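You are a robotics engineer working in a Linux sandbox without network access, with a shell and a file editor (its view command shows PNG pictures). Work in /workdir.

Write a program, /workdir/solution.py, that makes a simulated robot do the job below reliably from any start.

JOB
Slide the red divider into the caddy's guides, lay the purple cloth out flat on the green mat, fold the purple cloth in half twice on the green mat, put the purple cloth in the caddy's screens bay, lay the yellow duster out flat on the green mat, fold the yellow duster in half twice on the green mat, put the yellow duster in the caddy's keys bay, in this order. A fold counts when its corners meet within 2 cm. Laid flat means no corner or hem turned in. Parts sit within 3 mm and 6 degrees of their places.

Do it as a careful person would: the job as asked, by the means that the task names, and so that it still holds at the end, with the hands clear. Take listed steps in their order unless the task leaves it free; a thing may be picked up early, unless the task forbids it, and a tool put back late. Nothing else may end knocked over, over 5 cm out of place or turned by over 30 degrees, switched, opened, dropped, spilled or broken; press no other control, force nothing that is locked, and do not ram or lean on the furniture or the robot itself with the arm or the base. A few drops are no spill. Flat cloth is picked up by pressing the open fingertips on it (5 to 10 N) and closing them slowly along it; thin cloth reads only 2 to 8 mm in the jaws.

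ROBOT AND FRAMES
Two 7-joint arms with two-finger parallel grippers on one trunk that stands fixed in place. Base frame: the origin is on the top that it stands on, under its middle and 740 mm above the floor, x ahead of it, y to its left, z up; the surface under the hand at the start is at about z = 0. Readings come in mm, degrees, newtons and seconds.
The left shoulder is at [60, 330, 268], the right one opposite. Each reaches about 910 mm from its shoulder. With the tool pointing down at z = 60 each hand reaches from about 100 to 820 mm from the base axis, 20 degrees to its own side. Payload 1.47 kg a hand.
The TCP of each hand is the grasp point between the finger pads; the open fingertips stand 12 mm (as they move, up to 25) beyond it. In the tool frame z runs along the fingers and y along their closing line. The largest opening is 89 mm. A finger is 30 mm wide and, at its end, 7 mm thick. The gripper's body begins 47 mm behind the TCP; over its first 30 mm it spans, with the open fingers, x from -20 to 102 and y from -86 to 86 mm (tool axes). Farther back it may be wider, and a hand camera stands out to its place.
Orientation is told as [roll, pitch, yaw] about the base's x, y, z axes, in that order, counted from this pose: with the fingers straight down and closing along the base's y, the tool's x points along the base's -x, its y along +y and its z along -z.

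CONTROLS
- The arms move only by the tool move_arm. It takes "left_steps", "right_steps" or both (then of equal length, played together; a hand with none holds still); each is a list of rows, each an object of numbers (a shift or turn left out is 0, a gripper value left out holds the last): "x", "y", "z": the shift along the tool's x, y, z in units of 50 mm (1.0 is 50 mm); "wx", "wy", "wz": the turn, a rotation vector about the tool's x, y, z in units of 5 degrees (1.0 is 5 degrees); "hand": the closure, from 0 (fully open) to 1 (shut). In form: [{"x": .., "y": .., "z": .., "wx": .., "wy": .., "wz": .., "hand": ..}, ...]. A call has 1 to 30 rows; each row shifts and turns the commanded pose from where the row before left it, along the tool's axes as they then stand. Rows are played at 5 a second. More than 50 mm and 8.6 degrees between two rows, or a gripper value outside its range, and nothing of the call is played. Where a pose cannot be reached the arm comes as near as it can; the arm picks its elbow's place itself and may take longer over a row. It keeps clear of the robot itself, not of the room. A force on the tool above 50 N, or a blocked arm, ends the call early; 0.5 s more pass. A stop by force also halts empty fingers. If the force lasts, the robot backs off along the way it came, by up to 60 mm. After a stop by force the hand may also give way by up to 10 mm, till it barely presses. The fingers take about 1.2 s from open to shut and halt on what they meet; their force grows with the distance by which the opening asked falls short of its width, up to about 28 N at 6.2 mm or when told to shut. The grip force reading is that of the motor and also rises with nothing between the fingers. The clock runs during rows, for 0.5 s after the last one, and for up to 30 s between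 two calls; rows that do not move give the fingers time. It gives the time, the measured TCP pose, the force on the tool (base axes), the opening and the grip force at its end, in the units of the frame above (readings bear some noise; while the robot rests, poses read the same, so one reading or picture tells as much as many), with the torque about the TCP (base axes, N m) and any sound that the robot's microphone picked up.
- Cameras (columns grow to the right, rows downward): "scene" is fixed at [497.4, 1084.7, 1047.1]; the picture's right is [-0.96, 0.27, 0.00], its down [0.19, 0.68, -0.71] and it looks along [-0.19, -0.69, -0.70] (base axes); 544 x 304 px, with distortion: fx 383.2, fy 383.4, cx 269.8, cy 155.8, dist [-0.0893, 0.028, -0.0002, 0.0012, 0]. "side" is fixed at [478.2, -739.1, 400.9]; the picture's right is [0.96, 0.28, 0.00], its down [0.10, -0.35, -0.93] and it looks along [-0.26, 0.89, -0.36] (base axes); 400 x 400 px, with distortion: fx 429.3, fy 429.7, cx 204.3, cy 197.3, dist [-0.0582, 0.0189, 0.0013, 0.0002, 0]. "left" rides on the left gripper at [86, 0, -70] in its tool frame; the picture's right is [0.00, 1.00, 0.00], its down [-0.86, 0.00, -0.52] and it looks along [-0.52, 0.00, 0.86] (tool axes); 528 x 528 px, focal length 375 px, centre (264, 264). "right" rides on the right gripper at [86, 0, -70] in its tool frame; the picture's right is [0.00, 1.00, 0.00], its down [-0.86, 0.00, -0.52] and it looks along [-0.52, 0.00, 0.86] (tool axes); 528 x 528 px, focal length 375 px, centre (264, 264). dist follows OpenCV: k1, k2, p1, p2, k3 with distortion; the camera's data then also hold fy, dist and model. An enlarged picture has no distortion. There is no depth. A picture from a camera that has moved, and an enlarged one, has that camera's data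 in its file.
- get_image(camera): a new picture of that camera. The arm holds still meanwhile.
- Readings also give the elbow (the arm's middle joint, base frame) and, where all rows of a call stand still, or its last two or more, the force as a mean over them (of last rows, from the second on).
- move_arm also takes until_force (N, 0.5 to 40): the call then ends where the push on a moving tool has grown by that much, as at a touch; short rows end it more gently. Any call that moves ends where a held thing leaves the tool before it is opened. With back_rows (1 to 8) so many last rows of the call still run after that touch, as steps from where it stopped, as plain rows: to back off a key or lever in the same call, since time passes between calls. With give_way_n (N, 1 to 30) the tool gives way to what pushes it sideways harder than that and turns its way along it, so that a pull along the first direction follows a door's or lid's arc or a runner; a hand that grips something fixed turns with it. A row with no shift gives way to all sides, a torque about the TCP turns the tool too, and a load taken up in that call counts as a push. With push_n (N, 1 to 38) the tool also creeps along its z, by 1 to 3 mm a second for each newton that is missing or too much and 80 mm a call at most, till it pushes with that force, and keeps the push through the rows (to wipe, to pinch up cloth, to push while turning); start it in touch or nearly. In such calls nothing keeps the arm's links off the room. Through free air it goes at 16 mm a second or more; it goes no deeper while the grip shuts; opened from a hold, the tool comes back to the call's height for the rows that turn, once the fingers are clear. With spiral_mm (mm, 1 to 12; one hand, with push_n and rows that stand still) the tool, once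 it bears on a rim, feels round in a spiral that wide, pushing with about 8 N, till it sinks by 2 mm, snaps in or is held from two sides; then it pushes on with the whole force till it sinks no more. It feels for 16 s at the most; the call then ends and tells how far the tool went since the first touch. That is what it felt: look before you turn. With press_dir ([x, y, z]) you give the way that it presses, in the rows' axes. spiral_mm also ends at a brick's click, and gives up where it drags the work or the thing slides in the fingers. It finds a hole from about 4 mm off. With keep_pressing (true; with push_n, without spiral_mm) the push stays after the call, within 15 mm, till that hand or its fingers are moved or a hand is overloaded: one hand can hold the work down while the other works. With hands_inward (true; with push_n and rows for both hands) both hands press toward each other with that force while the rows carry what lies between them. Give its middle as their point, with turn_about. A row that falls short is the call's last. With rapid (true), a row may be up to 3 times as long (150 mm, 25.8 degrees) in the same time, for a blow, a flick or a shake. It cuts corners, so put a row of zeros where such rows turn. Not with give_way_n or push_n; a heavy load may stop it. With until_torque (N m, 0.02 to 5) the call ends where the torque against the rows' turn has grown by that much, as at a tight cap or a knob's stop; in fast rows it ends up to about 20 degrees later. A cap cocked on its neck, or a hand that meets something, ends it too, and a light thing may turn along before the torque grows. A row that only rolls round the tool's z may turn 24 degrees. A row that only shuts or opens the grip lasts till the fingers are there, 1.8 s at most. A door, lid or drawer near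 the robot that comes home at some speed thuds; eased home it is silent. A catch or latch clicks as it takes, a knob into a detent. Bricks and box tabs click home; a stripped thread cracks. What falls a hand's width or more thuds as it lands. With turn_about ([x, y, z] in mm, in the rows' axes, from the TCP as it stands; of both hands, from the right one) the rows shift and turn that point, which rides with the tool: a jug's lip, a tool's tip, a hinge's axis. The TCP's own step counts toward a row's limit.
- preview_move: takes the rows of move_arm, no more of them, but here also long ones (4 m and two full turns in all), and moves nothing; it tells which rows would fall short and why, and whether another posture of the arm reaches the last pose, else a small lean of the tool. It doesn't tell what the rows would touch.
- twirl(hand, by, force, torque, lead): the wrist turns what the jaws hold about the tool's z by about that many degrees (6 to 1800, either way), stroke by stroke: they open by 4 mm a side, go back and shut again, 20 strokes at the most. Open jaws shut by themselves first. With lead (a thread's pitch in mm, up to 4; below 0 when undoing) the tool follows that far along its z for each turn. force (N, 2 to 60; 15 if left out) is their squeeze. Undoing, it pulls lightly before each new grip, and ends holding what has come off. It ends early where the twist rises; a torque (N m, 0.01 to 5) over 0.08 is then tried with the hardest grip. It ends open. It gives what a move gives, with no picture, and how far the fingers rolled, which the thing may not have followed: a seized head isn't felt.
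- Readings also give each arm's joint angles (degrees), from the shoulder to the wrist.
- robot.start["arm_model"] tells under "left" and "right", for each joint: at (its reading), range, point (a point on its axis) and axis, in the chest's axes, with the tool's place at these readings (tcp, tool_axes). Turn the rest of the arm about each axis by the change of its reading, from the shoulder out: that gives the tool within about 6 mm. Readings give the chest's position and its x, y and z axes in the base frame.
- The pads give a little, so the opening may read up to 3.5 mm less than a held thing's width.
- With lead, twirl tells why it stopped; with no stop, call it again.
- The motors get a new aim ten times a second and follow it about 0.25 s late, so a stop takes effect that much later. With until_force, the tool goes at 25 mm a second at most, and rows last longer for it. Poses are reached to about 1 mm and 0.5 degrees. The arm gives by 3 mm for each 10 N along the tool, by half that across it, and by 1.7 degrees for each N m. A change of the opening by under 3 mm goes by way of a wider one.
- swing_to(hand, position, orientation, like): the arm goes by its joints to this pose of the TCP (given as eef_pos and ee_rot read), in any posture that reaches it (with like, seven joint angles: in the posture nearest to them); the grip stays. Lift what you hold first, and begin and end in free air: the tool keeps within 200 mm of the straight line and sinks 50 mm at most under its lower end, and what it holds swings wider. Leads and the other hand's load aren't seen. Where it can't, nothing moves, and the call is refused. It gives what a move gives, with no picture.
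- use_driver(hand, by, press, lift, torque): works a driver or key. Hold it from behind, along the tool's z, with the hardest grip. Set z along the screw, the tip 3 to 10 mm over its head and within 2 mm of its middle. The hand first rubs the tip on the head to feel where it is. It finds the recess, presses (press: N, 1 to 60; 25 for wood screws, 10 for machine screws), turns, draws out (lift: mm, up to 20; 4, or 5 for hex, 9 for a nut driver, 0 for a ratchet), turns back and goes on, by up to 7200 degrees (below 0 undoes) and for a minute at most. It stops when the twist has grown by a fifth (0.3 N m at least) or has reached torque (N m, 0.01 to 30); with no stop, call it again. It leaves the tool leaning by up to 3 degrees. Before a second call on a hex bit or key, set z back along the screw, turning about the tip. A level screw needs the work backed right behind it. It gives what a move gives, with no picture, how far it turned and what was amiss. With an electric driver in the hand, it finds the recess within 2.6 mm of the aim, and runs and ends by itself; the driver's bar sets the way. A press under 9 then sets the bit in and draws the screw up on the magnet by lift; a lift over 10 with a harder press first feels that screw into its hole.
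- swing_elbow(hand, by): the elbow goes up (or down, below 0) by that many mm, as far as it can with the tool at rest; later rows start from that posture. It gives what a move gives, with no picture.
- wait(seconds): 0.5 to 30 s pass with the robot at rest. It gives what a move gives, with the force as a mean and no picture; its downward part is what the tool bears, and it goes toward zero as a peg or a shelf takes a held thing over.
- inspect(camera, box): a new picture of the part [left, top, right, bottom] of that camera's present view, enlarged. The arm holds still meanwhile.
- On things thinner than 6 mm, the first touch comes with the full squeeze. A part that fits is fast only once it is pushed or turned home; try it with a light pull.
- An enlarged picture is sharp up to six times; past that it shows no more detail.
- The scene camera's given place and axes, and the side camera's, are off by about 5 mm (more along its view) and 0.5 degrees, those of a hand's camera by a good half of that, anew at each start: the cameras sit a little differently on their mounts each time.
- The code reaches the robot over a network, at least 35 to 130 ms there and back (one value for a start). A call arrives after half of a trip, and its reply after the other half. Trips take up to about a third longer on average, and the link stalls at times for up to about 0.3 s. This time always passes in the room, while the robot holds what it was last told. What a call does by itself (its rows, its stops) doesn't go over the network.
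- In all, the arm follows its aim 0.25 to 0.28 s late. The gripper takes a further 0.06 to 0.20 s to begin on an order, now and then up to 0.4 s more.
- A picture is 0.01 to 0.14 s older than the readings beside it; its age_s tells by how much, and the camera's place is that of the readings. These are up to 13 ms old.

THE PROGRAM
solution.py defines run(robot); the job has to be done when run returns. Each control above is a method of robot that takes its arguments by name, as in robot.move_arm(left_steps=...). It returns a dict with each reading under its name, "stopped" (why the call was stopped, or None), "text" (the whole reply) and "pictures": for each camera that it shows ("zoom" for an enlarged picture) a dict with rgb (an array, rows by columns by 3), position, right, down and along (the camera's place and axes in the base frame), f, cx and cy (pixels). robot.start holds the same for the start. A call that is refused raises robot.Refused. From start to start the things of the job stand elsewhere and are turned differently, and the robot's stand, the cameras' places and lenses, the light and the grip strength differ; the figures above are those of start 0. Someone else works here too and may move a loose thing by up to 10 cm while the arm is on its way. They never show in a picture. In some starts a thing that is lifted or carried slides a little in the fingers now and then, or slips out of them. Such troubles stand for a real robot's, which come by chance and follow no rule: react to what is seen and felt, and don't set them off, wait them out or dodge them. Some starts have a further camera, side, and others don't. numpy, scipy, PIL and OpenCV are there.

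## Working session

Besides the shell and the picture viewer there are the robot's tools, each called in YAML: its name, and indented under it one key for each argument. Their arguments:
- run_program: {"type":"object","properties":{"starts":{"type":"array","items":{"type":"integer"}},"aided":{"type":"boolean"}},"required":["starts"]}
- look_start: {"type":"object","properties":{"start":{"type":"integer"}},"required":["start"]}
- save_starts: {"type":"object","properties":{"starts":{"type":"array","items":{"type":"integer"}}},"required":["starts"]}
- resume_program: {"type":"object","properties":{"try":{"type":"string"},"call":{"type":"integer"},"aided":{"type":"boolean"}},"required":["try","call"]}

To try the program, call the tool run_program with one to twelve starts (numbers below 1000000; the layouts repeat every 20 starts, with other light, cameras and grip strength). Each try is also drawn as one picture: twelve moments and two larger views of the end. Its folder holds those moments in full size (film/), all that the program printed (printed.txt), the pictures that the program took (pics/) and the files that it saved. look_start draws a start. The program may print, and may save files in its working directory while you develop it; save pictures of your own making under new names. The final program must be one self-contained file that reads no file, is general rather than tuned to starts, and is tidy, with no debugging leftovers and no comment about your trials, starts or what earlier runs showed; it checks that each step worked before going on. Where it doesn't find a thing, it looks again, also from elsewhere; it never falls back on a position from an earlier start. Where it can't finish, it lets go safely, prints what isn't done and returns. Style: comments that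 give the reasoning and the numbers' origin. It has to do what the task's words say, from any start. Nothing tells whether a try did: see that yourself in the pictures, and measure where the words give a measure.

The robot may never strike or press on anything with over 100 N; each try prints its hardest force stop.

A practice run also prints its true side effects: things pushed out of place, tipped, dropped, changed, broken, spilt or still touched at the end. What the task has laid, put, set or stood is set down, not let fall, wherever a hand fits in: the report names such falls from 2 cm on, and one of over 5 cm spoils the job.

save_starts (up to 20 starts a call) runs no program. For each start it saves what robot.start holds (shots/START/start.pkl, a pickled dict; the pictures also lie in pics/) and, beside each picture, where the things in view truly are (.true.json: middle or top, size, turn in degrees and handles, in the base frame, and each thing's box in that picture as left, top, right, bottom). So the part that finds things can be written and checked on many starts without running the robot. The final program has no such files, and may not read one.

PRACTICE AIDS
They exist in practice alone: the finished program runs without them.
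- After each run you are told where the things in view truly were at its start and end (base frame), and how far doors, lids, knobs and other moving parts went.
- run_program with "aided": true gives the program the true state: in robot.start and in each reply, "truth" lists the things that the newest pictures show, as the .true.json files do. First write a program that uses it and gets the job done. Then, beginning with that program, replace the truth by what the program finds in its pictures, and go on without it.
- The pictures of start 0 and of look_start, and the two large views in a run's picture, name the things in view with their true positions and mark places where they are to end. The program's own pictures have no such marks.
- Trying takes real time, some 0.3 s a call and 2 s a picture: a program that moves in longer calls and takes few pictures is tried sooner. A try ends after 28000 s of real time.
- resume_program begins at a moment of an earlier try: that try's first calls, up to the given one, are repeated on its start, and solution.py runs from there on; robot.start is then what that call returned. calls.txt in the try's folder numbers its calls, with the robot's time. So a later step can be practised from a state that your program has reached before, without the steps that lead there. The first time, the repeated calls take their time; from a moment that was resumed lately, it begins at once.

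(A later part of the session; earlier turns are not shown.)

```bash
cd /workdir && cat src/p6*.py src/p7*.py
```

```text
# ------------------------------------------------------------------- a cloth

OPT = dict(lean=35.0, bite=16.0, heap=24.0, bite2=34.0, bite4=28.0, rank=0, tilt=2.0, force=20, iron_tilt=1.5, iron_n=5, flap=0.7, flap2=0.75, share=0.78)  # DEV


def fingertips(xy, z, yaw, lean=UPRIGHT, gap=None, rows=1):
    """The waypoint that puts the fingertips, not the TCP, at a place."""
    return Way(at(xy, z) - tool_axes(yaw, lean)[:, 2] * FINGERTIP, yaw, lean, gap, None, rows)


def jaws_along(direction, near):
    """The yaw, near another, at which the fingers close along a direction."""
    return nearest(heading(direction) + 90, near, 180)


class Cloth:
    """Spreads, folds and stows one cloth."""

    # Laying hanging cloth down: (distance before the end, height) as shares of its
    # length.  The hands run ahead of the slack, so the cloth is always drawn straight.
    LAYING = ((1.12, 1.04), (0.92, 0.84), (0.68, 0.65), (0.4, 0.39), (0.16, 0.13), (0.0, 0.0))
    # Drawing the packet over the rim: (distance past the bay's middle, height) of the fingertips.
    STOWING = ((-112, 130), (-60, 95), (-20, 60), (20, 42), (46, 14))

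    def __init__(self, bench, colour, name):
        self.bench, self.arms, self.eyes = bench, bench.arms, bench.eyes
        self.colour, self.name = colour, name
        self.ahead, self.left = bench.mat.axes
        self.home = bench.mat.middle + 18 * self.ahead
        self.bite = {}
        self.last_seen = None

    # Seeing

    def shape_in(self, picture, layers=1):
        z = MAT_TOP + 1 + CLOTH_LAYER * layers
        blobs = picture.blobs(self.colour, z, 4000)
        return Shape(picture, blobs[0], z) if blobs else None

    def find(self, spot, layers=1):
        """The cloth's shape from straight above, wherever it lies."""
        def from_above(spot):
            hand = self.bench.hand_for(spot)
            self.eyes.go_to(hand, at(spot, 430), nearest(self.bench.mat.angle, easy_yaw(hand, spot), 90))
            return self.shape_in(self.eyes.snap(hand, at(spot, 0), 440), layers)

        for place in self.bench.sightings(self.colour, 4000, spot):
            for _ in range(3):
                shape = from_above(place)
                if shape is None:
                    break
                if shape.whole and length(shape.middle - place) < 80:
                    tlog(self.colour)  # DEV
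                    log("SHAPE k%03d cover" % CALLS[0], shape.cover, "corners", shape.corners.round().astype(int).tolist(), "sides", shape.sides(), "missing", shape.missing(), "crooked", shape.crooked())  # DEV
                    self.last_seen = shape.middle
                    return shape
                place = shape.middle
        raise Unfinished(f"the {self.name} is not to be seen")

    # Working with the fingertips

    def approach(self, hand, spot, yaw, lean, gap):
        """The way to a spot on the table, ending just over it."""
        height = max(self.arms.place(hand)[2] - FINGERTIP, 75)
        return [Way(z=height + FINGERTIP), fingertips(spot, min(height, 110), yaw, lean, gap),
                fingertips(spot, 18, yaw, lean, gap, 3)]

    def stroke(self, strokes, forces):
        """Press the fingertips on the cloth and take their gap through some stages, each with its
        force.  strokes maps a hand to (pin, outward, yaw, tilt, gaps): the inner finger stays at
        pin and holds the cloth, the outer one moves.  tilt lowers the outer finger by that angle."""
        arms = self.arms
        if not arms.go({hand: self.approach(hand, pin + out * gaps[0] / 2, yaw, out * tilt, gaps[0])
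                        for hand, (pin, out, yaw, tilt, gaps) in strokes.items()}, rest=1):
            return
        arms.go({hand: fingertips(pin + out * gaps[0] / 2, 7, yaw, out * tilt, rows=3)
                 for hand, (pin, out, yaw, tilt, gaps) in strokes.items()})
        for stage, force in enumerate(forces):
            paths = {}
            for hand, (_, out, _, _, gaps) in strokes.items():
                first, last = gaps[stage:stage + 2]
                # Steps of under 3 mm would make the fingers open first.
                paths[hand] = [Way(rows=1 if stage else 6)] + [
                    Way(arms.place(hand)[:2] + out * (gap - first) / 2, gap=gap)
                    for gap in np.linspace(first, last, int(abs(last - first) / 4) + 1)[1:]]
            arms.go(paths, push_n=force)

    def holds(self, *hands):
        """One layer reads 1.2 mm or more, empty jaws 0.5 mm or less, the caddy's wall over 12."""
        return all(0.7 < self.arms.gap(hand) < 12 for hand in hands)

    def take(self, grips, bite):
        """Pinch up tips; grips maps a hand to (tip, yaw).  The outer finger rides on the mat
        and pushes the edge, with all its layers, into a loop between the pads.  The cloth
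        keeps the creases of that, so the bite is no deeper than it need be."""
        arms = self.arms
        for depth in (bite, bite + 7, bite + 14):
            self.stroke({hand: (tip.place + tip.inward * depth, -tip.inward, yaw, OPT["tilt"], (depth + 8, depth / 2, 0))
                         for hand, (tip, yaw) in grips.items()}, (OPT["force"], 6))
            arms.go({hand: Way(arms.place(hand) + at(5 * tip.inward, 12), gap=0) for hand, (tip, _) in grips.items()}, step=7, rest=1)
            self.bite.update(dict.fromkeys(grips, depth))
            log("TAKE", depth, {h: arms.gap(h) for h in grips})  # DEV
            grips = {hand: grip for hand, grip in grips.items() if not self.holds(hand)}
            if not grips:
                return True
            self.let_go(*grips)
        return False

    def let_go(self, *hands):
        """Open a little and draw the fingers off along their own length."""
        arms = self.arms
        paths = {}
        for hand in hands:
            back = arms.place(hand) - 45 * tool_axes(arms.yaw(hand), arms.aim[hand][4:])[:, 2]
            paths[hand] = [Way(gap=arms.gap(hand) + 12), Way(back, rows=3), Way(z=max(back[2], 110))]
        arms.go(paths)

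    def iron(self, edge, inward, reach):
        """Stroke the cloth outward to its edge, so that what has curled over lies flat again."""
        hand = self.bench.hand_for(edge)
        yaw = jaws_along(inward, easy_yaw(hand, edge))
        log("IRON", edge, reach)  # DEV
        self.stroke({hand: (edge + inward * reach, -inward, yaw, -OPT["iron_tilt"], (4, reach))}, [OPT["iron_n"]])
        self.arms.go({hand: Way(z=100)})

    def iron_corner(self, shape, i):
        # A corner that is turned right over has its tip twice as far in as its crease.
        self.iron(shape.corners[i % 4], shape.corner_tip(i).inward, np.clip(2 * shape.missing()[i % 4] + 16, 40, 64))

    def shift(self, shape, by):
        """Slide the spread cloth.  It is drawn by its leading part, since pushing would crumple it."""
        spot = shape.middle + 0.2 * CLOTH_SIDE * unit(by)
        hand = self.bench.hand_for(spot)
        log("SHIFT", by)  # DEV
        self.arms.go({hand: self.approach(hand, spot, jaws_along(perp(by), easy_yaw(hand, spot)), UPRIGHT, 50)})
        # The fingertips grip it no better than the mat does, so it follows about half way.
        self.arms.go({hand: [Way(rows=8), Way(spot + unit(by) * min(1.8 * length(by) + 10, 90))]}, step=6, push_n=4)
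        self.arms.go({hand: Way(z=100)})
        return self.find(shape.middle + by)

    def within_reach(self, shape):
        """Slide the spread cloth ahead if the left hand cannot get at one of its corners."""
        lack = NEAREST_REACH + 4 - np.linalg.norm(shape.corners - SHOULDER["left"], axis=1).min()
        return self.shift(shape, (lack + 6) * self.ahead) if lack > 0 else shape

    # Spreading

    def drag_out(self, shape, skip):
        """Lift the cloth by one tip till it hangs free, and lay it across the mat.
        What trails last is then one of its own corners."""
        arms = self.arms
        hand = self.bench.hand_for(shape.middle)
        tips = sorted(shape.tips(), key=lambda t: -t.turn - 0.3 * length(t.place - shape.middle))
        tips = [t for t in tips if self.bench.free(t.place) and self.bench.reaches(hand, t.place)]
        tip = tips[skip % len(tips)] if tips else self.bench.free_spot(shape)
        yaw = jaws_along(tip.inward, easy_yaw(hand, tip.place))
        log("DRAG", tip, yaw)  # DEV
        done = self.take({hand: (tip, yaw)}, OPT["heap"])
        if done:
            way = -SIDE[hand] * self.left
            end = self.home + 125 * way
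            easy = easy_yaw(hand, self.home)
            yaw = np.clip(yaw + nearest(heading(-way) - heading(tip.inward), 0), easy - 120, easy + 120)
            arms.go({hand: [Way(z=100), Way(at(shape.middle, 330)), Way(at(end - 320 * way, 420), yaw, UPRIGHT)]}, step=40)
            done = self.holds(hand)
        if done:
            arms.go({hand: [fingertips(end - 300 * e * way, MAT_TOP + 8 + 300 * z, yaw) for e, z in self.LAYING]}, step=35)
            done = self.holds(hand)
        self.let_go(hand)
        return done

    def plan_pair(self, a, b, body):
        """Grips of both hands on two tips, with the yaws at which the pads lie along the
        line between them when it runs across the mat; None if they are out of reach."""
        plans = []
        for tips in ({"left": a, "right": b}, {"left": b, "right": a}):
            line = unit(tips["left"].place - tips["right"].place)
            swing = nearest(heading(line) - heading(self.left), 0)
            if not -100 < swing < 120:
                continue
            to_body = perp(line) * np.sign((body - a.place) @ perp(line))
            for flips in itertools.product((0, 180), repeat=2):
                cost, grips, hanging = abs(swing - 10), {}, {}
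                for (hand, tip), flip in zip(tips.items(), flips):
                    yaw = nearest(heading(tip.inward) + 90 + flip, easy_yaw(hand, tip.place))
                    grips[hand] = tip, yaw
                    hanging[hand] = yaw + nearest(heading(to_body) - heading(tip.inward), 0) - swing
                    end = self.home + CLOTH_SIDE / 2 * (self.ahead + SIDE[hand] * self.left)
                    # Best with the cameras turned away from each other and the wrists off their stops.
                    cost += 40 * SIDE[hand] * toward(yaw) @ line
                    for angle, place in ((yaw, tip.place), (hanging[hand] + 45 * SIDE[hand], end)):
                        cost += 6 * max(0, abs(angle - easy_yaw(hand, place)) - 155)
                plans.append((cost, grips, hanging))
        for cost, grips, hanging in sorted(plans, key=lambda plan: plan[0])[:5]:
            if self.arms.can({hand: self.approach(hand, tip.place + 4 * tip.inward, yaw, UPRIGHT, 24)
                              for hand, (tip, yaw) in grips.items()}):
                log("PLAN", cost, {h: (g[0].place, round(g[1])) for h, g in grips.items()}, hanging)  # DEV
                return grips, hanging
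        return None

    def stretch_and_lay(self, grips, hanging):
        """Lift the cloth by two tips, pull it taut and lay it on the mat, away from the robot.
        Returns how far apart the hands came: a side's length or a diagonal's."""
        arms = self.arms
        if not self.take(grips, OPT["bite"]):
            self.let_go(*HANDS)
            return 0.0
        places = [arms.place(hand)[:2] for hand in HANDS]
        middle, slack = np.mean(places, 0), length(places[0] - places[1]) - 15
        swing = nearest(heading(places[0] - places[1]) - heading(self.left), 0)
        over = self.bench.mat.middle
        arms.go({hand: [Way(at(middle + (over - middle) * f + SIDE[hand] * slack / 2 * toward(heading(self.left) + swing * (1 - f)),
                               100 + 220 * min(1, 1.5 * f)), yaw + (hanging[hand] - yaw) * f, UPRIGHT)
                        for f in np.linspace(0, 1, 5)] for hand, (_, yaw) in grips.items()}, step=40, rest=1)
        if self.holds(*HANDS):
            arms.go({hand: Way(over + SIDE[hand] * 175 * self.left) for hand in HANDS}, step=3, until_force=2)
        span = length(arms.place("left") - arms.place("right")) - 5
        log("SPAN", span, arms.gap("left"), arms.gap("right"))  # DEV
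        by_side = span < CLOTH_SIDE + 12
        drop = CLOTH_SIDE - 10 if by_side else 0.73 * CLOTH_SIDE
        end = self.home + (CLOTH_SIDE / 2 - 9) * self.ahead if by_side else over + 125 * self.ahead + 12 * self.left
        span = min(span, 305)  # keeps the ends of a diagonal on the mat
        paths = {}
        for hand in HANDS:
            out = unit(self.ahead + SIDE[hand] * self.left)
            paths[hand] = [fingertips(end - drop * e * self.ahead + SIDE[hand] * span / 2 * self.left, MAT_TOP + 9 + drop * z,
                                      hanging[hand] + 45 * SIDE[hand] * f,
                                      out * OPT["lean"] * f * by_side + 12 * (1 - f) * self.ahead)
                           for e, z in self.LAYING for f in [max(0, 1 - e / 0.92)]]
        self.lower(paths)
        both = self.holds(*HANDS)
        self.let_go(*HANDS)
        return span * both

    def lower(self, paths, step=30):
        """Follow paths that end on the table.  If the cloth leaves one hand, which stops
        the move, the other still sets it down."""
        if not self.arms.go(paths, step=step):
            self.arms.go({hand: path[-1] for hand, path in paths.items()}, step=5, until_force=8)

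    def flat(self, shape, tolerance):
        return (shape.sides().min() > CLOTH_SIDE - tolerance and shape.missing().max() < tolerance
                and shape.crooked().max() < 0.8 * tolerance)

    def spread(self, spot):
        last, drags = "heap", OPT["rank"]
        for attempt in range(14):
            shape = self.find(spot)
            spot = self.home
            tolerance = 9 + 0.6 * max(0, attempt - 6)
            if shape.cover > 0.85 and self.bench.mat.outside(shape.outline).max() > -4:
                shape = self.shift(shape, self.home - shape.middle)
            if self.flat(shape, tolerance):
                log("FLAT")  # DEV
                return shape
            missing = shape.missing()
            if last != "ironed" and shape.cover > 0.9 and tolerance < missing.max() < 32:
                for i in np.flatnonzero(missing > 6):
                    self.iron_corner(shape, i)
                last = "ironed"
                continue
            if shape.cover > 0.7:
                shape = self.within_reach(shape)
            tips = shape.tips()
            pairs = sorted(itertools.combinations(tips, 2), key=lambda p: -length(p[0].place - p[1].place))
            if shape.cover > 0.8:
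                missing = shape.missing()
                sides = [shape.side_toward(way) for way in (-self.ahead, -self.left, self.ahead)]
                sides.sort(key=lambda i: max(14, missing[i], missing[(i + 1) % 4]))
                pairs = [(shape.corner_tip(i), shape.corner_tip(i + 1)) for i in sides]
            elif last in ("diagonal", "side"):
                def outermost(direction):
                    return max(tips, key=lambda t: t.place @ direction)
                apex = outermost(-self.ahead)
                first = [(outermost(self.left - self.ahead), outermost(-self.left - self.ahead))] if last == "side" else []
                pairs = first + [(apex, outermost(self.left)), (apex, outermost(-self.left))] + pairs
            pairs = [(a, b) for a, b in pairs if length(a.place - b.place) > 150 and last != "heap"
                     and self.bench.free(a.place) and self.bench.free(b.place)]
            plan = next(filter(None, (self.plan_pair(a, b, shape.middle) for a, b in pairs[:4])), None)
            if plan:
                span = self.stretch_and_lay(*plan)
                last = "diagonal" if span > CLOTH_SIDE + 12 else "side" if span else "drawn out"
            else:
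                last = "drawn out" if self.drag_out(shape, drags) else "heap"
                drags += 1
                spot = shape.middle if last == "heap" else self.home + 30 * self.left
        raise Unfinished(f"the {self.name} does not lie flat")

    # Folding

    def corner_seen(self, hand, goal):
        """Where a lying corner is now, seen from the hand that comes to it."""
        picture = self.eyes.snap(hand)
        tlog(self.colour)  # DEV
        blobs = picture.blobs(self.colour, MAT_TOP + 2, 200)
        points = picture.on_level(np.vstack(blobs), MAT_TOP + 2) if blobs else np.zeros((0, 2))
        points = points[np.linalg.norm(points - goal.place, axis=1) < 45]
        log("GOAL", hand, goal.place, points[np.argmin(points @ goal.inward)] if len(points) else None)  # DEV
        return goal._replace(place=points[np.argmin(points @ goal.inward)]) if len(points) else goal

    def arc(self, start, end, yaws, leans, shares):
        """Waypoints of a fold.  The arc stays inside the half circle round the crease, so that
        the half that is carried hangs slack and does not pull at the half that lies."""
        return [fingertips(start + (end - start) * f, MAT_TOP + 8 + 3 * f + length(end - start) * np.interp(abs(f - 0.5), (0, 0.25, 0.5), (0.37, 0.24, 0)),
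                           np.interp(f, (0, 1), yaws), leans[f > 0.5] * abs(2 * f - 1)) for f in shares]

    def neat(self, shape, size):
        """Whether the outline is a clean rectangle of that size.  A corner that misses its fellow by
        2 cm makes it 2 cm longer along the crease or 1 cm wider across it, or leaves a hem crooked."""
        excess = np.sort(shape.sides()) - np.repeat(size, 2)
        log("NEAT", excess, shape.missing().max(), shape.crooked().max())  # DEV
        return (-12 < excess.min() and np.all(excess < np.repeat(size, 2) * 0.025 + 5.5)
                and shape.missing().max() < 12 and shape.crooked().max() < 7)

    def first_fold(self, shape):
        """Both hands carry the near corners over to the far ones.  Returns the strip, or None."""
        arms = self.arms
        near = shape.side_toward(-self.ahead)
        back = -self.ahead * max(0, (shape.middle - self.bench.mat.middle) @ self.ahead - 12)
        grips, goals, yaws = {}, {}, {}
        for hand, start, goal in (("left", near, near - 1), ("right", near + 1, near + 2)):
            tip, goal = shape.corner_tip(start), shape.corner_tip(goal)
            # With the cameras on the outer sides, the carried half does not hide the far corners.
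            easy = easy_yaw(hand, goal.place)
            middle = nearest(heading(-SIDE[hand] * self.left), easy)
            yaws[hand] = jaws_along(tip.inward, middle), np.clip(jaws_along(goal.inward, middle), easy - 160, easy + 160)
            grips[hand], goals[hand] = (tip, yaws[hand][0]), goal._replace(place=goal.place + back)
        if not self.take(grips, OPT["bite"]):
            self.let_go(*HANDS)
            return None
        starts = {hand: arms.place(hand)[:2] + back for hand in HANDS}

        def arcs(*shares):
            # Leaning ahead keeps the wrists off the arms' feet; leaning outward lays the corners flat.
            return {hand: self.arc(starts[hand], goal.place + goal.inward * OPT["flap"] * self.bite[hand], yaws[hand],
                                   (10 * self.ahead, -goal.inward * OPT["lean"]), shares) for hand, goal in goals.items()}

        arms.go(arcs(0), step=10)  # back to the middle of the mat
        arms.go(arcs(0.25, 0.5, 0.75), step=22, rest=1)
        goals = {hand: self.corner_seen(hand, goal) for hand, goal in goals.items()}
        self.lower(arcs(1), 15)
        self.let_go(*HANDS)
        strip = self.find(shape.middle + back + CLOTH_SIDE / 4 * self.ahead, 2)
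        if strip.cover > 0.6:
            return None
        far = strip.side_toward(self.ahead)
        for corner in (far, far + 1):
            self.iron_corner(strip, corner)
        strip = self.find(strip.middle, 2)
        log("FOLD1")  # DEV
        return strip if self.neat(strip, (CLOTH_SIDE / 2, CLOTH_SIDE)) else None

    def lies_at(self, hand, spot):
        """Whether that hand's camera sees cloth on the mat at a spot."""
        picture = self.eyes.snap(hand)
        tlog(self.colour)  # DEV
        pixel = picture.pixels(at(spot, MAT_TOP)).astype(np.float32)
        return cv2.getRectSubPix(picture.score(self.colour), (5, 5), tuple(pixel)).mean() > 0

    def second_fold(self, strip):
        """The left hand carries the strip's right end over to its left end.  Two hands have no room
        there; it holds near the loose corners, since the creased side is stiff enough to follow.
        Returns the packet, or None."""
        arms, hand = self.arms, "left"
        for bite in (OPT["bite2"], OPT["bite2"] + 4, OPT["bite2"] + 8):
            self.bench.park("right")
            end = strip.side_toward(-self.left)
            tip, goal = strip.side_tip(end, OPT["share"]), strip.side_tip(end + 2, 1 - OPT["share"])
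            yaw = jaws_along(tip.inward, easy_yaw(hand, strip.middle))
            if not self.take({hand: (tip, yaw)}, bite):
                return None
            start = arms.place(hand)[:2]
            course = (start, goal.place + goal.inward * OPT["flap2"] * self.bite[hand],
                      (yaw, jaws_along(goal.inward, yaw)), (np.zeros(2), -goal.inward * OPT["lean"]))
            arms.go({hand: self.arc(*course, (0.2,))}, step=18, rest=1)
            # The opening does not tell one layer from two, but a layer left behind can be seen.
            if self.holds(hand) and not self.lies_at(hand, strip.side_tip(end, 0.92).place + 10 * tip.inward):
                break
            log("LEFT BEHIND")  # DEV
            self.lower({hand: [fingertips(tip.place + 0.8 * bite * tip.inward, MAT_TOP + 10, yaw, -tip.inward * OPT["lean"])]}, 15)
            self.let_go(hand)
            self.iron(tip.place, tip.inward, bite + 21)
            strip = self.find(strip.middle, 2)
            if not self.neat(strip, (CLOTH_SIDE / 2, CLOTH_SIDE)):
                return None
        else:
            return None
        self.lower({hand: self.arc(*course, (0.25, 0.5, 0.75, 1))}, 18)
        self.let_go(hand)
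        packet = self.find(strip.middle + CLOTH_SIDE / 4 * self.left, 4)
        if packet.cover > 0.33:
            return None
        hem = packet.side_tip(packet.side_toward(self.left), 1 - OPT["share"])
        self.iron(hem.place, hem.inward, self.bite[hand] + 21)
        packet = self.find(packet.middle, 4)
        log("FOLD2")  # DEV
        return packet if self.neat(packet, (CLOTH_SIDE / 2, CLOTH_SIDE / 2)) else None

    # Stowing

    def stow(self, packet, end):
        """Take the packet by its thick fold, where no layer can fall open, and draw it over the rim
        into the bay at that end of the caddy, which makes all its layers trail the same way."""
        arms, bench, hand = self.arms, self.bench, "right"
        bench.park("left")
        tip = packet.side_tip(packet.side_toward(-self.left))
        # From the outer end of the caddy the camera has the divider in view.
        yaw = nearest(jaws_along(tip.inward, heading(-end * bench.caddy.axes[0])), easy_yaw(hand, packet.middle))
        if not self.take({hand: (tip, yaw)}, OPT["bite4"]):
            return False
        start = arms.place(hand)[:2]
        arms.go({hand: [fingertips(start + tip.inward * s, z, yaw) for s, z in ((10, 50), (45, 95), (80, 170))]}, step=20)
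        for _ in range(3):
            bay = bench.bay(end)
            way = toward(nearest(bay.angle + 90, heading(-tip.inward), 180))
            yaw = jaws_along(way, yaw)
            arms.go({hand: fingertips(bay.middle - way * 115, 170, yaw)}, step=30, rest=2)
            if not bench.track_caddy():
                self.lower({hand: [fingertips(self.home + way * s, z, yaw) for s, z in self.STOWING]}, 12)
                self.let_go(hand)
                raise Unfinished("the caddy is not to be seen")
            if length(bench.bay(end).corners - bay.corners) < 16:
                break
        bay = bench.bay(end)
        if self.holds(hand):
            self.lower({hand: [fingertips(bay.middle + way * s, z, yaw) for s, z in self.STOWING]}, 12)
        self.let_go(hand)
        packet = self.find(bay.middle, 4)
        log("STOWED", bay.outside(packet.outline).max())  # DEV
        return bay.outside(packet.outline).max() < 0 and packet.sides().max() < CLOTH_SIDE / 2 + 16 and packet.cover > 0.21

    def put_away(self, end):
        """Spread, fold and stow the cloth; whatever goes wrong, it is spread anew."""
        spot = self.bench.glimpse(self.colour, 4000, self.home)
        for _ in range(5):
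            strip = self.first_fold(self.within_reach(self.spread(spot)))
            packet = strip and self.second_fold(strip)
            if packet and self.stow(packet, end):
                return
            spot = self.last_seen
            log("AGAIN")  # DEV
        raise Unfinished(f"the {self.name} does not stay folded")


# -------------------------------------------------------------------- the job

def run(robot):
    bench = Bench(robot)
    steps = [("find the green mat", bench.find_mat),
             ("slide the red divider into the guides", lambda: Divider(bench).fit()),
             ("spread, fold and stow the purple cloth", lambda: Cloth(bench, "purple", "purple cloth").put_away(-1)),
             ("spread, fold and stow the yellow duster", lambda: Cloth(bench, "yellow", "yellow duster").put_away(1))]
    try:
        while steps:
            steps[0][1]()
            log("DONE", steps[0][0])  # DEV
            del steps[0]
    except (Unfinished, robot.Refused) as reason:
        print(f"Not done: {'; '.join(name for name, _ in steps)} ({reason})")
    bench.park(*HANDS)
```

```bash
cd /workdir && cat src/p3*.py src/p5*.py
```

```text
# ------------------------------------------------- seeing the caddy and divider

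def caddy_by_labels(picture):
    """The caddy, roughly, from the two words on its floor; its angle points from SCREENS to KEYS."""
    grey, places = picture.plan(Rect(picture.place[:2], 0.0, np.array([600, 600])), CADDY_FLOOR, 1.0)
    ground = cv2.morphologyEx(grey, cv2.MORPH_CLOSE, np.ones((9, 9)))
    ink = ((grey < 0.85 * ground) & (ground > 50)).astype(np.uint8)
    joined = cv2.morphologyEx(ink, cv2.MORPH_CLOSE, cv2.getStructuringElement(cv2.MORPH_ELLIPSE, (9, 9)))
    contours = cv2.findContours(joined, cv2.RETR_LIST, cv2.CHAIN_APPROX_SIMPLE)[0]
    words = [Rect.around(places[c[:, 0, 1], c[:, 0, 0]]) for c in contours if cv2.contourArea(c) > 400]
    pairs = []
    for screens, keys in itertools.permutations(words, 2):
        # SCREENS is 94 x 14 mm and KEYS 80 x 22 mm, side by side and 180 mm apart.
        line = keys.middle - screens.middle
        misfit = length(screens.size - (94, 14)) + length(keys.size - (80, 22)) + abs(length(line) - 180)
        misfit += sum(abs(nearest(word.angle - heading(line) - 90, 0, 180)) for word in (screens, keys))
        pairs.append((misfit, Rect(screens.middle + line / 2, heading(line), CADDY_SIZE)))
        if misfit < 40: log("  labels", misfit, screens, keys)  # DEV
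    misfit, caddy = min(pairs, key=lambda pair: pair[0], default=(np.inf, None))
    return caddy if misfit < 20 else None


def guide_near(picture, spot, outward):
    """The middle of the pair of ribs near a spot: two bright tops of 8 x 3 mm round a 5 mm slot."""
    scale = 8
    grey, places = picture.plan(Rect(spot, outward, np.array([34, 44])), GUIDE_TOP, scale)
    pattern = np.zeros((15 * scale, 10 * scale), np.float32)
    for first in (2, 10):
        pattern[first * scale:(first + 3) * scale, scale:9 * scale] = 1
    match = cv2.matchTemplate(grey, cv2.GaussianBlur(pattern, (0, 0), 2), cv2.TM_CCOEFF_NORMED)
    _, best, _, (u, v) = cv2.minMaxLoc(match)
    log("  guide", best, places[v:v + len(pattern), u:u + pattern.shape[1]].mean((0, 1)))  # DEV
    return places[v:v + len(pattern), u:u + pattern.shape[1]].mean((0, 1)) if best > 0.5 else None


def standing(spot, angle):
    """The pose (place, axes) of a divider that stands at a spot."""
    return at(spot, CADDY_FLOOR), turned([0, 0, angle])


def off_divider(picture, pixels, place, axes):
    """About how many mm each pixel lies outside the silhouette of a divider in this pose."""
    signs = np.array(list(itertools.product((-0.5, 0.5), repeat=3)))
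    distances = []
    for middle, size in (DIVIDER_PLATE, DIVIDER_TAB):
        corners = picture.pixels(place + (middle + signs * size) @ axes.T)
        hull = corners[cv2.convexHull(corners.astype(np.float32), returnPoints=False)[:, 0]]
        normals = np.array([unit(perp(a - b)) for a, b in zip(hull, np.roll(hull, -1, 0))])
        distances.append((pixels @ normals.T - (hull * normals).sum(1)).max(1))
    return np.min(distances, 0) * length(place + axes @ DIVIDER_TAB[0] - picture.place) / picture.raw["f"]


def fit_divider(pictures, guesses, free=range(6)):
    """The divider's pose (place, axes) that best explains the red outlines, or None.
    free lists which of its own three shifts and three turns may differ from a guess."""
    outlines = [(p, np.vstack(blobs)) for p in pictures for blobs in [p.blobs("red", 30, 25)] if blobs]
    outlines = [(p, px[p.margin(px) > 3][::2]) for p, px in outlines]
    if not outlines:
        return None
    fits = []
    for place, axes in guesses:
        def pose(x):
            change = np.zeros(6)
            change[list(free)] = x
            return place + axes @ change[:3], axes @ turned(change[3:])

        def off(x):
            return np.concatenate([off_divider(p, px, *pose(x)) for p, px in outlines])

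        def misfit(x, soft):
            # An outline inside the silhouette may only be the edge of something in front.
            distance = off(x)
            limit = np.where(distance > 0, 4 * soft, soft)
            return np.r_[distance / np.hypot(1, distance / limit), 0.01 * x]

        x = np.zeros(len(free))
        for soft in (8, 2, 0.5):
            x = least_squares(misfit, x, args=(soft,), diff_step=1e-3, max_nfev=25).x
        fits.append((np.mean(np.abs(off(x)) < 1) - 2 * np.mean(off(x) > 2), pose(x)))
    share, best = max(fits, key=lambda fit: fit[0])
    log("  divider fit", [round(float(f[0]), 2) for f in fits], best[0], Rotation.from_matrix(best[1]).as_euler("xyz", degrees=True))  # DEV
    return best if share > 0.35 else None


# ------------------------------------------------------------- the workplace

class Bench:
    """What all steps share: the arms, the cameras and where the mat and caddy are."""

    def __init__(self, robot):
        self.arms = Arms(robot)
        self.eyes = Eyes(robot, self.arms)
        self.mat = self.caddy = self.stand = None

    def park(self, *hands):
        """Take hands up and to their own sides, out of the other's way and view."""
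        paths = {}
        for hand in hands:
            now = self.arms.place(hand)
            spot = at(SHOULDER[hand] + (290, 190), 260)
            if length(now - spot) > 15:
                paths[hand] = [Way(z=max(now[2], 130)), Way(spot, easy_yaw(hand, spot), UPRIGHT)]
        if paths:
            self.arms.go(paths)

    def scan(self, first, gap=WIDE_OPEN, hands=HANDS):
        """Pictures of the table: of one spot first, then of all of it, from two directions."""
        spots = [np.array([x, y], float) for x in (300, 460) for y in (-330, -90, 190, 480)]
        for turn in (0, 70):
            for spot in [first] + sorted(spots, key=lambda s: length(s - first)):
                hand = "left" if spot[1] > 90 else "right"
                if hand in hands:
                    self.park(OTHER[hand])
                    yield self.eyes.look(hand, at(spot, 430), easy_yaw(hand, spot) + turn, gap=gap)

    def sightings(self, colour, least, spot):
        """Places to look for a thing: where it is expected, then wherever a scan shows its colour."""
        yield spot
        for picture in self.scan(spot):
            for pixels in picture.blobs(colour, 15, least)[:1]:
                yield picture.on_level(pixels, 15).mean(0)

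    @staticmethod
    def reaches(hand, spot):
        return NEAREST_REACH < length(spot - SHOULDER[hand]) < 700

    def hand_for(self, spot):
        """The hand to work at a spot, with the other one parked."""
        hand = "left" if spot[1] > 0 and self.reaches("left", spot) or not self.reaches("right", spot) else "right"
        self.park(OTHER[hand])
        return hand

    def bay(self, end):
        """The half of the caddy at one end: -1 for SCREENS, 1 for KEYS."""
        return Rect(self.caddy.middle + end * CADDY_SIZE[0] / 4 * self.caddy.axes[0], self.caddy.angle, CADDY_SIZE / (2, 1))

    def room(self, spots):
        """How far spots are from the caddy's walls, the divider and the divider's stand."""
        walls = self.caddy.outside(spots)
        divider = self.caddy._replace(size=CADDY_SIZE * (0, 1)).outside(spots)
        return np.min([np.abs(walls), divider, self.stand.outside(spots)], 0)

    def free(self, spot):
        return self.room(spot) > 28

    def free_spot(self, shape):
        """Where to take a cloth whose edges are all too near to something."""
        spots = (shape.middle + np.linspace(0, 0.8, 5)[:, None, None] * (shape.outline[::10] - shape.middle)).reshape(-1, 2)
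        spot = spots[np.argmax(self.room(spots))]
        if self.room(spot) < 40:
            raise Unfinished("there is no room for the fingers at the cloth")
        return Tip(spot + 8 * self.mat.axes[1], -self.mat.axes[1])

    def glimpse(self, colour, least, otherwise):
        """Where the pictures of the start show a colour, as a first spot to look at."""
        for camera in ("left", "right", "scene", "side"):
            if camera in self.arms.robot.start["pictures"]:
                picture = Picture(self.arms.robot.start["pictures"][camera])
                for pixels in picture.blobs(colour, 15, least)[:1]:
                    return picture.on_level(pixels, 15).mean(0)
        return np.array(otherwise, float)

    def find_mat(self):
        for picture in self.scan(self.glimpse("green", 60000, (350, 100))):
            for pixels in picture.blobs("green", MAT_TOP, 50000)[:1]:
                spot, seen = Rect.around(picture.on_level(pixels, MAT_TOP)).middle, []
                for hand in HANDS:
                    self.park(OTHER[hand])
                    seen.append(self.eyes.calibrate(hand, spot))
                if all(seen):
                    self.mat = Rect(seen[0].middle, nearest(seen[0].angle, 0, 90), seen[0].size)
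                    return
        raise Unfinished("the green mat is not to be seen")

    def find_caddy(self, spot):
        """Find the empty caddy by its labels, then exactly by its guides.  The right hand keeps its grip."""
        for picture in self.scan(spot, None, ["right"]):
            rough = caddy_by_labels(picture)
            if rough is None:
                continue
            self.eyes.go_to("right", at(rough.middle, 260), nearest(rough.angle, -150, 180), gap=None)
            ends = []
            for outward in (rough.angle + 90, rough.angle - 90):
                near = rough.middle + toward(outward) * GUIDE_SPAN / 2
                ends.append(guide_near(self.eyes.snap("right", at(near, GUIDE_TOP), 70), near, outward))
            if all(end is not None for end in ends) and abs(length(ends[0] - ends[1]) - GUIDE_SPAN) < 3:
                self.caddy = Rect(np.mean(ends, 0), heading(ends[0] - ends[1]) - 90, CADDY_SIZE)
                log("CADDY", self.caddy)  # DEV
                return True
        return False

    def track_caddy(self):
        """Find the caddy again by the divider in it, since a cloth may cover a label."""
        for picture in itertools.chain([self.eyes.snap("right")], self.scan(self.caddy.middle, None, ["right"])):
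            for pixels in picture.blobs("red", 30, 600)[:1]:
                rough = Rect.around(picture.on_level(pixels, 30))
                pose = fit_divider([picture], [standing(self.caddy.middle, self.caddy.angle + 90),
                                               standing(rough.middle, rough.angle)], (0, 1, 5))
                if pose:
                    self.caddy = Rect(pose[0][:2], nearest(heading(pose[1][:, 1]), self.caddy.angle, 180), CADDY_SIZE)
                    return True
        return False


# ---------------------------------------------------------------- the divider

class Divider:
    """Takes the divider by its tab and slides it into the guides."""

    HAND = "right"
    GRIP = 52.0  # TCP over the lower edge: the pads still cover the tab if it slides a little
    CARRY = CADDY_RIM + GRIP + 22  # clear of the rim even then

    def __init__(self, bench):
        self.bench, self.arms, self.eyes = bench, bench.arms, bench.eyes

    def find(self, spot):
        """The divider's pose from three views, and the first of them, which is from high above."""
        for place in self.bench.sightings("red", 600, spot):
            self.bench.park(OTHER[self.HAND])
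            views = [self.eyes.look(self.HAND, at(place, 400))]
            for pixels in views[0].blobs("red", 30, 600)[:1]:
                rough = Rect.around(views[0].on_level(pixels, 30))
                yaw = nearest(rough.angle, easy_yaw(self.HAND, rough.middle), 180)
                views += [self.eyes.look(self.HAND, at(rough.middle + rough.axes[1] * aside, 270), yaw)
                          for aside in (-70, 70)]
                guess = [standing(rough.middle, rough.angle)]
                pose = fit_divider(views, guess, (0, 1, 2, 4, 5)) or fit_divider(views, guess)
                tlog("red divider")  # DEV
                if pose:
                    return *pose, views[0]
        raise Unfinished("the red divider is not to be seen")

    @staticmethod
    def seated(place, axes, caddy):
        """Beside the ribs it would be 7 mm off the middle, on top of them 40 mm too high."""
        return (length(place[:2] - caddy.middle) < 3.5 and abs(place[2] - CADDY_FLOOR) < 5
                and abs(axes[:2, 0] @ caddy.axes[1]) > np.cos(np.radians(2.2)))

    def held(self):
        return 8 < self.arms.gap(self.HAND) < 15

    def let_go(self):
        self.arms.go({self.HAND: [Way(gap=40), Way(z=150)]})

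    def pick(self, place, axes):
        hand, arms = self.HAND, self.arms
        yaw, lean = yaw_and_lean(axes @ TOOL_DOWN)
        yaw = nearest(yaw, easy_yaw(hand, place), 180)
        grip = place + axes[:, 2] * self.GRIP
        arms.go({hand: Way(grip + 60 * axes[:, 2], yaw, lean if length(lean) > 3 else UPRIGHT, 40)}, rest=2)
        # It may have been moved while the hand was on its way.
        picture = self.eyes.snap(hand)
        blobs = picture.blobs("red", 30, 300)
        if not blobs or np.percentile(np.abs(off_divider(picture, blobs[0], place, axes)), 95) > 3:
            return False
        if arms.go({hand: Way(grip)}, step=10, until_force=6):
            arms.go({hand: Way(gap=0)}, rest=1)
            if self.held():
                arms.go({hand: [Way(z=max(self.CARRY, grip[2] + 20)), Way(lean=UPRIGHT)]}, step=12)
        if not self.held():
            self.let_go()
        return self.held()

    def sight(self):
        """Carry it to the caddy.  Returns the hand's spot and yaw that put it over the slots, or None.
        The camera is straight over one end of the plate; with the plate a little to one side,
        the same picture shows that end and its guide, so the camera's own errors cancel."""
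        hand, arms, bench = self.HAND, self.arms, self.bench
        for _ in range(3):
            caddy = bench.caddy
            yaw = nearest(caddy.angle + 90, easy_yaw(hand, caddy.middle), 180)
            outward = -toward(yaw)
            arms.go({hand: Way(at(caddy.middle + 13 * perp(outward), self.CARRY), yaw, UPRIGHT)}, step=20, rest=2)
            if not self.held():
                break
            near = caddy.middle + outward * GUIDE_SPAN / 2
            picture = self.eyes.snap(hand, at(near + 7 * perp(outward), GUIDE_TOP), 80)
            tlog("red divider")  # DEV
            guide = guide_near(picture, near, heading(outward))
            top = self.CARRY - self.GRIP + DIVIDER_PLATE[1, 2]
            blobs = picture.blobs("red", top, 30)
            labels = caddy_by_labels(self.eyes.snap(hand)) or caddy
            if blobs and guide is not None and length(guide - near) < 5 and abs(nearest(labels.angle - caddy.angle, 0)) < 1.5:
                edge = picture.on_level(blobs[0], top) @ np.array([outward, perp(outward)]).T
                edge = edge[edge[:, 0] > edge[:, 0].max() - 6]
                end = outward * edge[:, 0].max() + perp(outward) * (edge[:, 1].min() + edge[:, 1].max()) / 2
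                now = arms.measured(hand)
                reach = turned([0, 0, yaw - now[3]])[:2, :2] @ (end - now[:2])
                log("SIGHT", guide + outward * (DIVIDER_PLATE[1, 0] - GUIDE_SPAN) / 2 - reach, reach)  # DEV
                return guide + outward * (DIVIDER_PLATE[1, 0] - GUIDE_SPAN) / 2 - reach, yaw
            if not bench.find_caddy(caddy.middle):
                break
        return None

    def insert(self):
        """Lower it into the guides.  They leave 1 mm of play, so if it meets a rib or the rim it is
        tried again, swung a little about the end that was sighted or shifted along its length."""
        hand, arms = self.HAND, self.arms
        home = Way(z=CADDY_FLOOR + self.GRIP - 5)
        for stray in (1.0, 1.0, 1.8):
            aim = self.sight()
            if aim is None:
                break
            spot, yaw = aim
            for swing, along in stray * np.array([(0, 0), (0, 0), (0.5, 0), (-0.5, 0), (0, 1.2), (0, -1.2)]):
                arms.settle(hand, spot + toward(yaw + swing) * (GUIDE_SPAN / 2 + along) - toward(yaw) * GUIDE_SPAN / 2, yaw + swing)
                arms.go({hand: home}, step=4, until_force=3)
                height = arms.place(hand)[2]
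                log("PROBE", swing, along, height - self.GRIP)  # DEV
                if height - self.GRIP < GUIDE_TOP - 12:
                    # Both ends are in; the guides lead it the rest of the way.
                    arms.go({hand: home}, step=2, until_force=6)
                    return True
                arms.go({hand: Way(z=height + 5)})
            arms.go({hand: Way(z=self.CARRY)})
        return False

    def fit(self):
        bench, arms = self.bench, self.arms
        spot = bench.glimpse("red", 600, bench.mat.middle - (0, 250))
        if not bench.find_caddy(spot - (0, 100)):
            raise Unfinished("the caddy and its guides are not to be seen")
        for _ in range(6):
            place, axes, view = self.find(spot)
            bench.stand = bench.stand or Rect(place[:2], heading(axes[:, 0]), STAND_SIZE)
            caddy = caddy_by_labels(view) or bench.caddy
            if self.seated(place, axes, caddy):
                bench.caddy = caddy
                return
            spot = place[:2]
            if not self.pick(place, axes):
                continue
            taken = Way(arms.place(self.HAND), arms.yaw(self.HAND), UPRIGHT)
            if not self.insert() and self.held():
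                # Put it back, to take it anew.
                arms.go({self.HAND: taken}, step=20)
                arms.settle(self.HAND, spot, taken.yaw)
                arms.go({self.HAND: Way(z=self.GRIP)}, step=4, until_force=4)
            self.let_go()
            spot = arms.place(self.HAND)[:2]
        raise Unfinished("the divider does not sit in the guides")
```

```bash
cd /workdir && ls dev && cat dev/wrap.py dev/d5.py dev/d4.py dev/build.sh dev/mkres.sh dev/sum.py dev/at.py
```

```text
at.py
base.py
build.sh
clamp.py
corners.py
d1.py
d2.py
d3.py
d4.py
d5.py
dr.py
e1.py
e2.py
e3.py
e4.py
e5.py
e6.py
e7.py
e8.py
injaw.py
kp.py
l.py
last.sh
mkres.sh
mont.py
off.py
res.py
show.sh
stages.py
sum.py
takes.py
view.py
wrap.py

# ---- DEV wrapper
import time, pickle, builtins
np.set_printoptions(precision=1, suppress=True, linewidth=220)
_log = open("log.txt", "w"); _T0 = time.time(); _n = [0]; LAST = {}; CALLS = [0]
FIRST_PICS = {}
def log(*a):
    builtins.print(*[("%.1f" % x if isinstance(x, float) and abs(x) > 2 else "%.2f" % x if isinstance(x, float) else x) for x in a], file=_log); _log.flush()
def print(*a): log("PRINT", *a)
def log_move(A, steps, goals, options):
    r = A.reply
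    log("  mv#%d" % CALLS[0], len(next(iter(steps.values()))), "t=%.1f T=%d" % (r["t"], time.time() - _T0), *["%s %s e%s F%s o%s" % (h[0], A.measured(h), A.measured(h)[:3] - goals[h][:3], np.array(r.get(h + "_mean force", r[h + "_contact_force"])), r[h + "_opening"]) for h in goals], options or "", ("STOP " + r["stopped"][:150]) if r["stopped"] else "", *[(k, v) for k, v in r.items() if "short" in k or "sound" in k or "heard" in k])
def keep(hand, raw, eyes):
    pickle.dump(dict(hand=hand, raw=raw, mount=eyes.mount[hand], white=eyes.white[hand], truth=LAST.get("truth"), frame=eyes.arms.frame(hand)), open("k%03d.pkl" % CALLS[0], "wb"))
def truth(name):
    return LAST.get("all", {}).get(name)
def tlog(name):
    t = next((x for x in LAST.get("truth") or [] if x["name"].startswith(name)), None)
    if t and "own_corners" in t: log("   TRUTH k%03d" % CALLS[0], np.array(t["own_corners"]).astype(int).tolist(), "open", t["lies_open"], "top", t["top_z"])
    elif t: log("   TRUTH k%03d" % CALLS[0], t["centre"], t["yaw"], t.get("tilt"))
    return t
class Proxy:
    def __init__(self, robot):
        self._r = robot; self.start = dict(robot.start); self.Refused = robot.Refused; self._note(robot.start)
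        self.start["pictures"] = dict(self.start["pictures"])
        self.resumed = robot.start.get("t", 1) > 0
        if "t" not in self.start: self.start = dict(robot.wait(seconds=0.5), pictures={})
        for h in HANDS:
            if h not in self.start["pictures"]: self.start["pictures"][h] = self.get_image(camera=h)["pictures"][h]
            FIRST_PICS[h] = self.start["pictures"][h]
    def _note(self, r):
        if r.get("truth") and r.get("pictures"):
            LAST["truth"] = r["truth"]; LAST.setdefault("all", {}).update({x["name"]: x for x in r["truth"]})
    def __getattr__(self, name):
        def call(**kw):
            r = getattr(self._r, name)(**kw); CALLS[0] += 1; self._note(r); return r
        return call
LAYOUT = [[342.8, 519.5],[428.2, 476.9],[342.8, 509.7],[392.3, 506.8],[375.0, 519.6],[385.7, 511.6],[422.2, 481.9],[372.7, 483.8],[454.0, 471.3],[418.1, 439.2],[309.3, 476.6],[396.0, 482.5],[354.7, 452.3],[372.1, 516.8],[299.9, 387.1],[368.6, 491.9],[364.2, 527.2],[388.9, 509.4],[394.5, 505.0],[387.1, 510.8]]
def layout(robot):
    return int(np.argmin(np.linalg.norm(np.array(LAYOUT) - robot.start["left_eef_pos"][:2], axis=1)))
job = run
def run(robot):
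    import traceback
    try: dev_run(Proxy(robot))
    except Exception: log("EXC", traceback.format_exc())
    log("END real", time.time() - _T0)
def dev_run(robot):
    log("LAYOUT", layout(robot))
    job(robot)
def close_up(B, C, spot, note, hand="left"):
    B.eyes.go_to(hand, at(spot + [-30, 0], 200), -180)
    B.eyes.snap(hand, at(spot, 5), 120); log("NOTE", note); return np.array(tlog(C.colour)["own_corners"])
def dev_run(robot):
    B = resumed(robot, 0, 0); A = B.arms
    OPT.update(force=10, tilt=1.0)
    C = Cloth(B, "purple", "purple")
    s = C.find(C.home)
    i = s.side_toward(C.left); k = s.corners[i]; n = s.corner_tip(i).inward; v = k + 25 * n
    a, b = unit(s.corners[(i + 1) % 4] - k), unit(s.corners[i - 1] - k)
    close_up(B, C, v, "start")
    # spread across the ridge
    for d in (40, 18):
        yaw = jaws_along(perp(n), -200)
        A.go({"left": C.approach("left", k + n * d, yaw, UPRIGHT, 4)}); A.go({"left": fingertips(k + n * d, 7, yaw, rows=3)})
        A.go({"left": [Way(rows=6)] + [Way(gap=g) for g in range(8, 56, 4)]}, push_n=6); A.go({"left": Way(z=100)})
        close_up(B, C, v, "across")
    C.iron(k + 12 * a, b, 55); close_up(B, C, v, "hem a")
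    C.iron(k + 12 * b, a, 55); close_up(B, C, v, "hem b")
    s = C.find(C.home)
#!/bin/bash
cd /workdir; cat src/p*.py dev/wrap.py dev/$1.py > solution.py; python3 -c "import ast;ast.parse(open('solution.py').read())"; date
#!/bin/bash
# mkres.sh RUN body.py  -> solution.py with that run's calibration
cd /workdir
python3 - $1 > dev/dr.py <<'P'
import sys,re
t=open('/workdir/runs/'+sys.argv[1]+'/log.txt').read()
print("MOUNT =",{h:eval(l)[:6] for h,l in re.findall(r"CALIB (\w+) (\[.*?\])",t)})
P
cat dev/res.py dev/$2.py >> dev/dr.py; dev/build.sh dr
import sys,glob,re,numpy as np,itertools
def spread(c):
    c=np.array(c,float); return max(np.linalg.norm(a-b) for a,b in itertools.combinations(c,2))
def pairs(c):
    c=np.array(c,float); d=lambda i,j:np.linalg.norm(c[i]-c[j])
    return min(max(d(0,1),d(2,3)),max(d(0,3),d(1,2)))
for d in sorted(glob.glob('/workdir/runs/%s_*'%sys.argv[1]),key=lambda d:int(d.split('start')[1])):
    out=[];c=None
    for l in open(d+'/log.txt'):
        l=l.strip()
        m=re.match(r"TRUTH k\d+ (\[\[.*\]\])",l)
        if m: c=eval(m.group(1))
        elif l.startswith('PROBE'): out.append('p')
        elif l.startswith('CADDY'): out.append('C')
        elif l.startswith('SIGHT'): out.append('s')
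        elif l.startswith('divider fit'): out.append('f'+l.split()[2].strip('[],')) if float(l.split()[2].strip('[],'))<0.45 else 0
        elif l.startswith('DRAG'): out.append('D')
        elif l.startswith('SPAN'): out.append('S%d'%float(l.split()[1]))
        elif l.startswith('IRON'): out.append('i')
        elif l.startswith('SHIFT'): out.append('sh')
        elif l.startswith('TAKE'):
            g=eval(l[l.index('{'):])
            if min(g.values())<=0.7: out.append('x')
        elif l.startswith('FLAT'): out.append('FLAT')
        elif l.startswith('FOLD1'): out.append('F1:%d'%(pairs(c) if c else -1))
        elif l.startswith('FOLD2'): out.append('F2:%d'%(spread(c) if c else -1))
        elif l.startswith('STOWED'): out.append('ST:%d'%(spread(c) if c else -1))
        elif l.startswith('LEFT'): out.append('LEFT')
        elif l.startswith('AGAIN'): out.append('AGAIN')
        elif l.startswith('NOTE'): out.append(l[5:])
        elif l.startswith('DONE') and 'mat' not in l: out.append('|')
        elif l.startswith('PRINT'): out.append(l[l.index('('):])
        elif l.startswith('EXC'): out.append('EXC')
        elif 'Error' in l: out.append(l[:100])
        elif l.startswith('END'): out.append('T%d'%float(l.split()[2]))
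        elif 'STOP' in l and 'by as much' not in l: out.append('!'+l.split()[0][2:])
    print(d.split('start')[1],' '.join(out))
# at.py RUNNO MARK scale cols half [back]: the SHAPE picture before each MARK line
import sys; sys.path.insert(0,'/workdir/dev')
from stages import *
ims=[];L=[]
for d in sorted(glob.glob('/workdir/runs/%s_*'%sys.argv[1]),key=lambda d:int(d.split('start')[1])):
    ks=[]
    for l in open(d+'/log.txt'):
        m=re.match(r"SHAPE (k\d+) .*corners (\[\[.*?\]\])",l)
        if m: ks.append((m.group(1),np.mean(eval(m.group(2)),0)))
        if re.match(sys.argv[2],l):
            for b in eval(sys.argv[6]) if len(sys.argv)>6 else [1]:
                k,c=ks[-b]; ims.append(ortho(load(d+'/'+k+'.pkl'),c,float(sys.argv[5]),float(sys.argv[3]),6)); L.append(d.split('start')[1]+' '+k)
cv2.imwrite('/workdir/tmp/m.png',mont(ims,int(sys.argv[4]),None,L))
```

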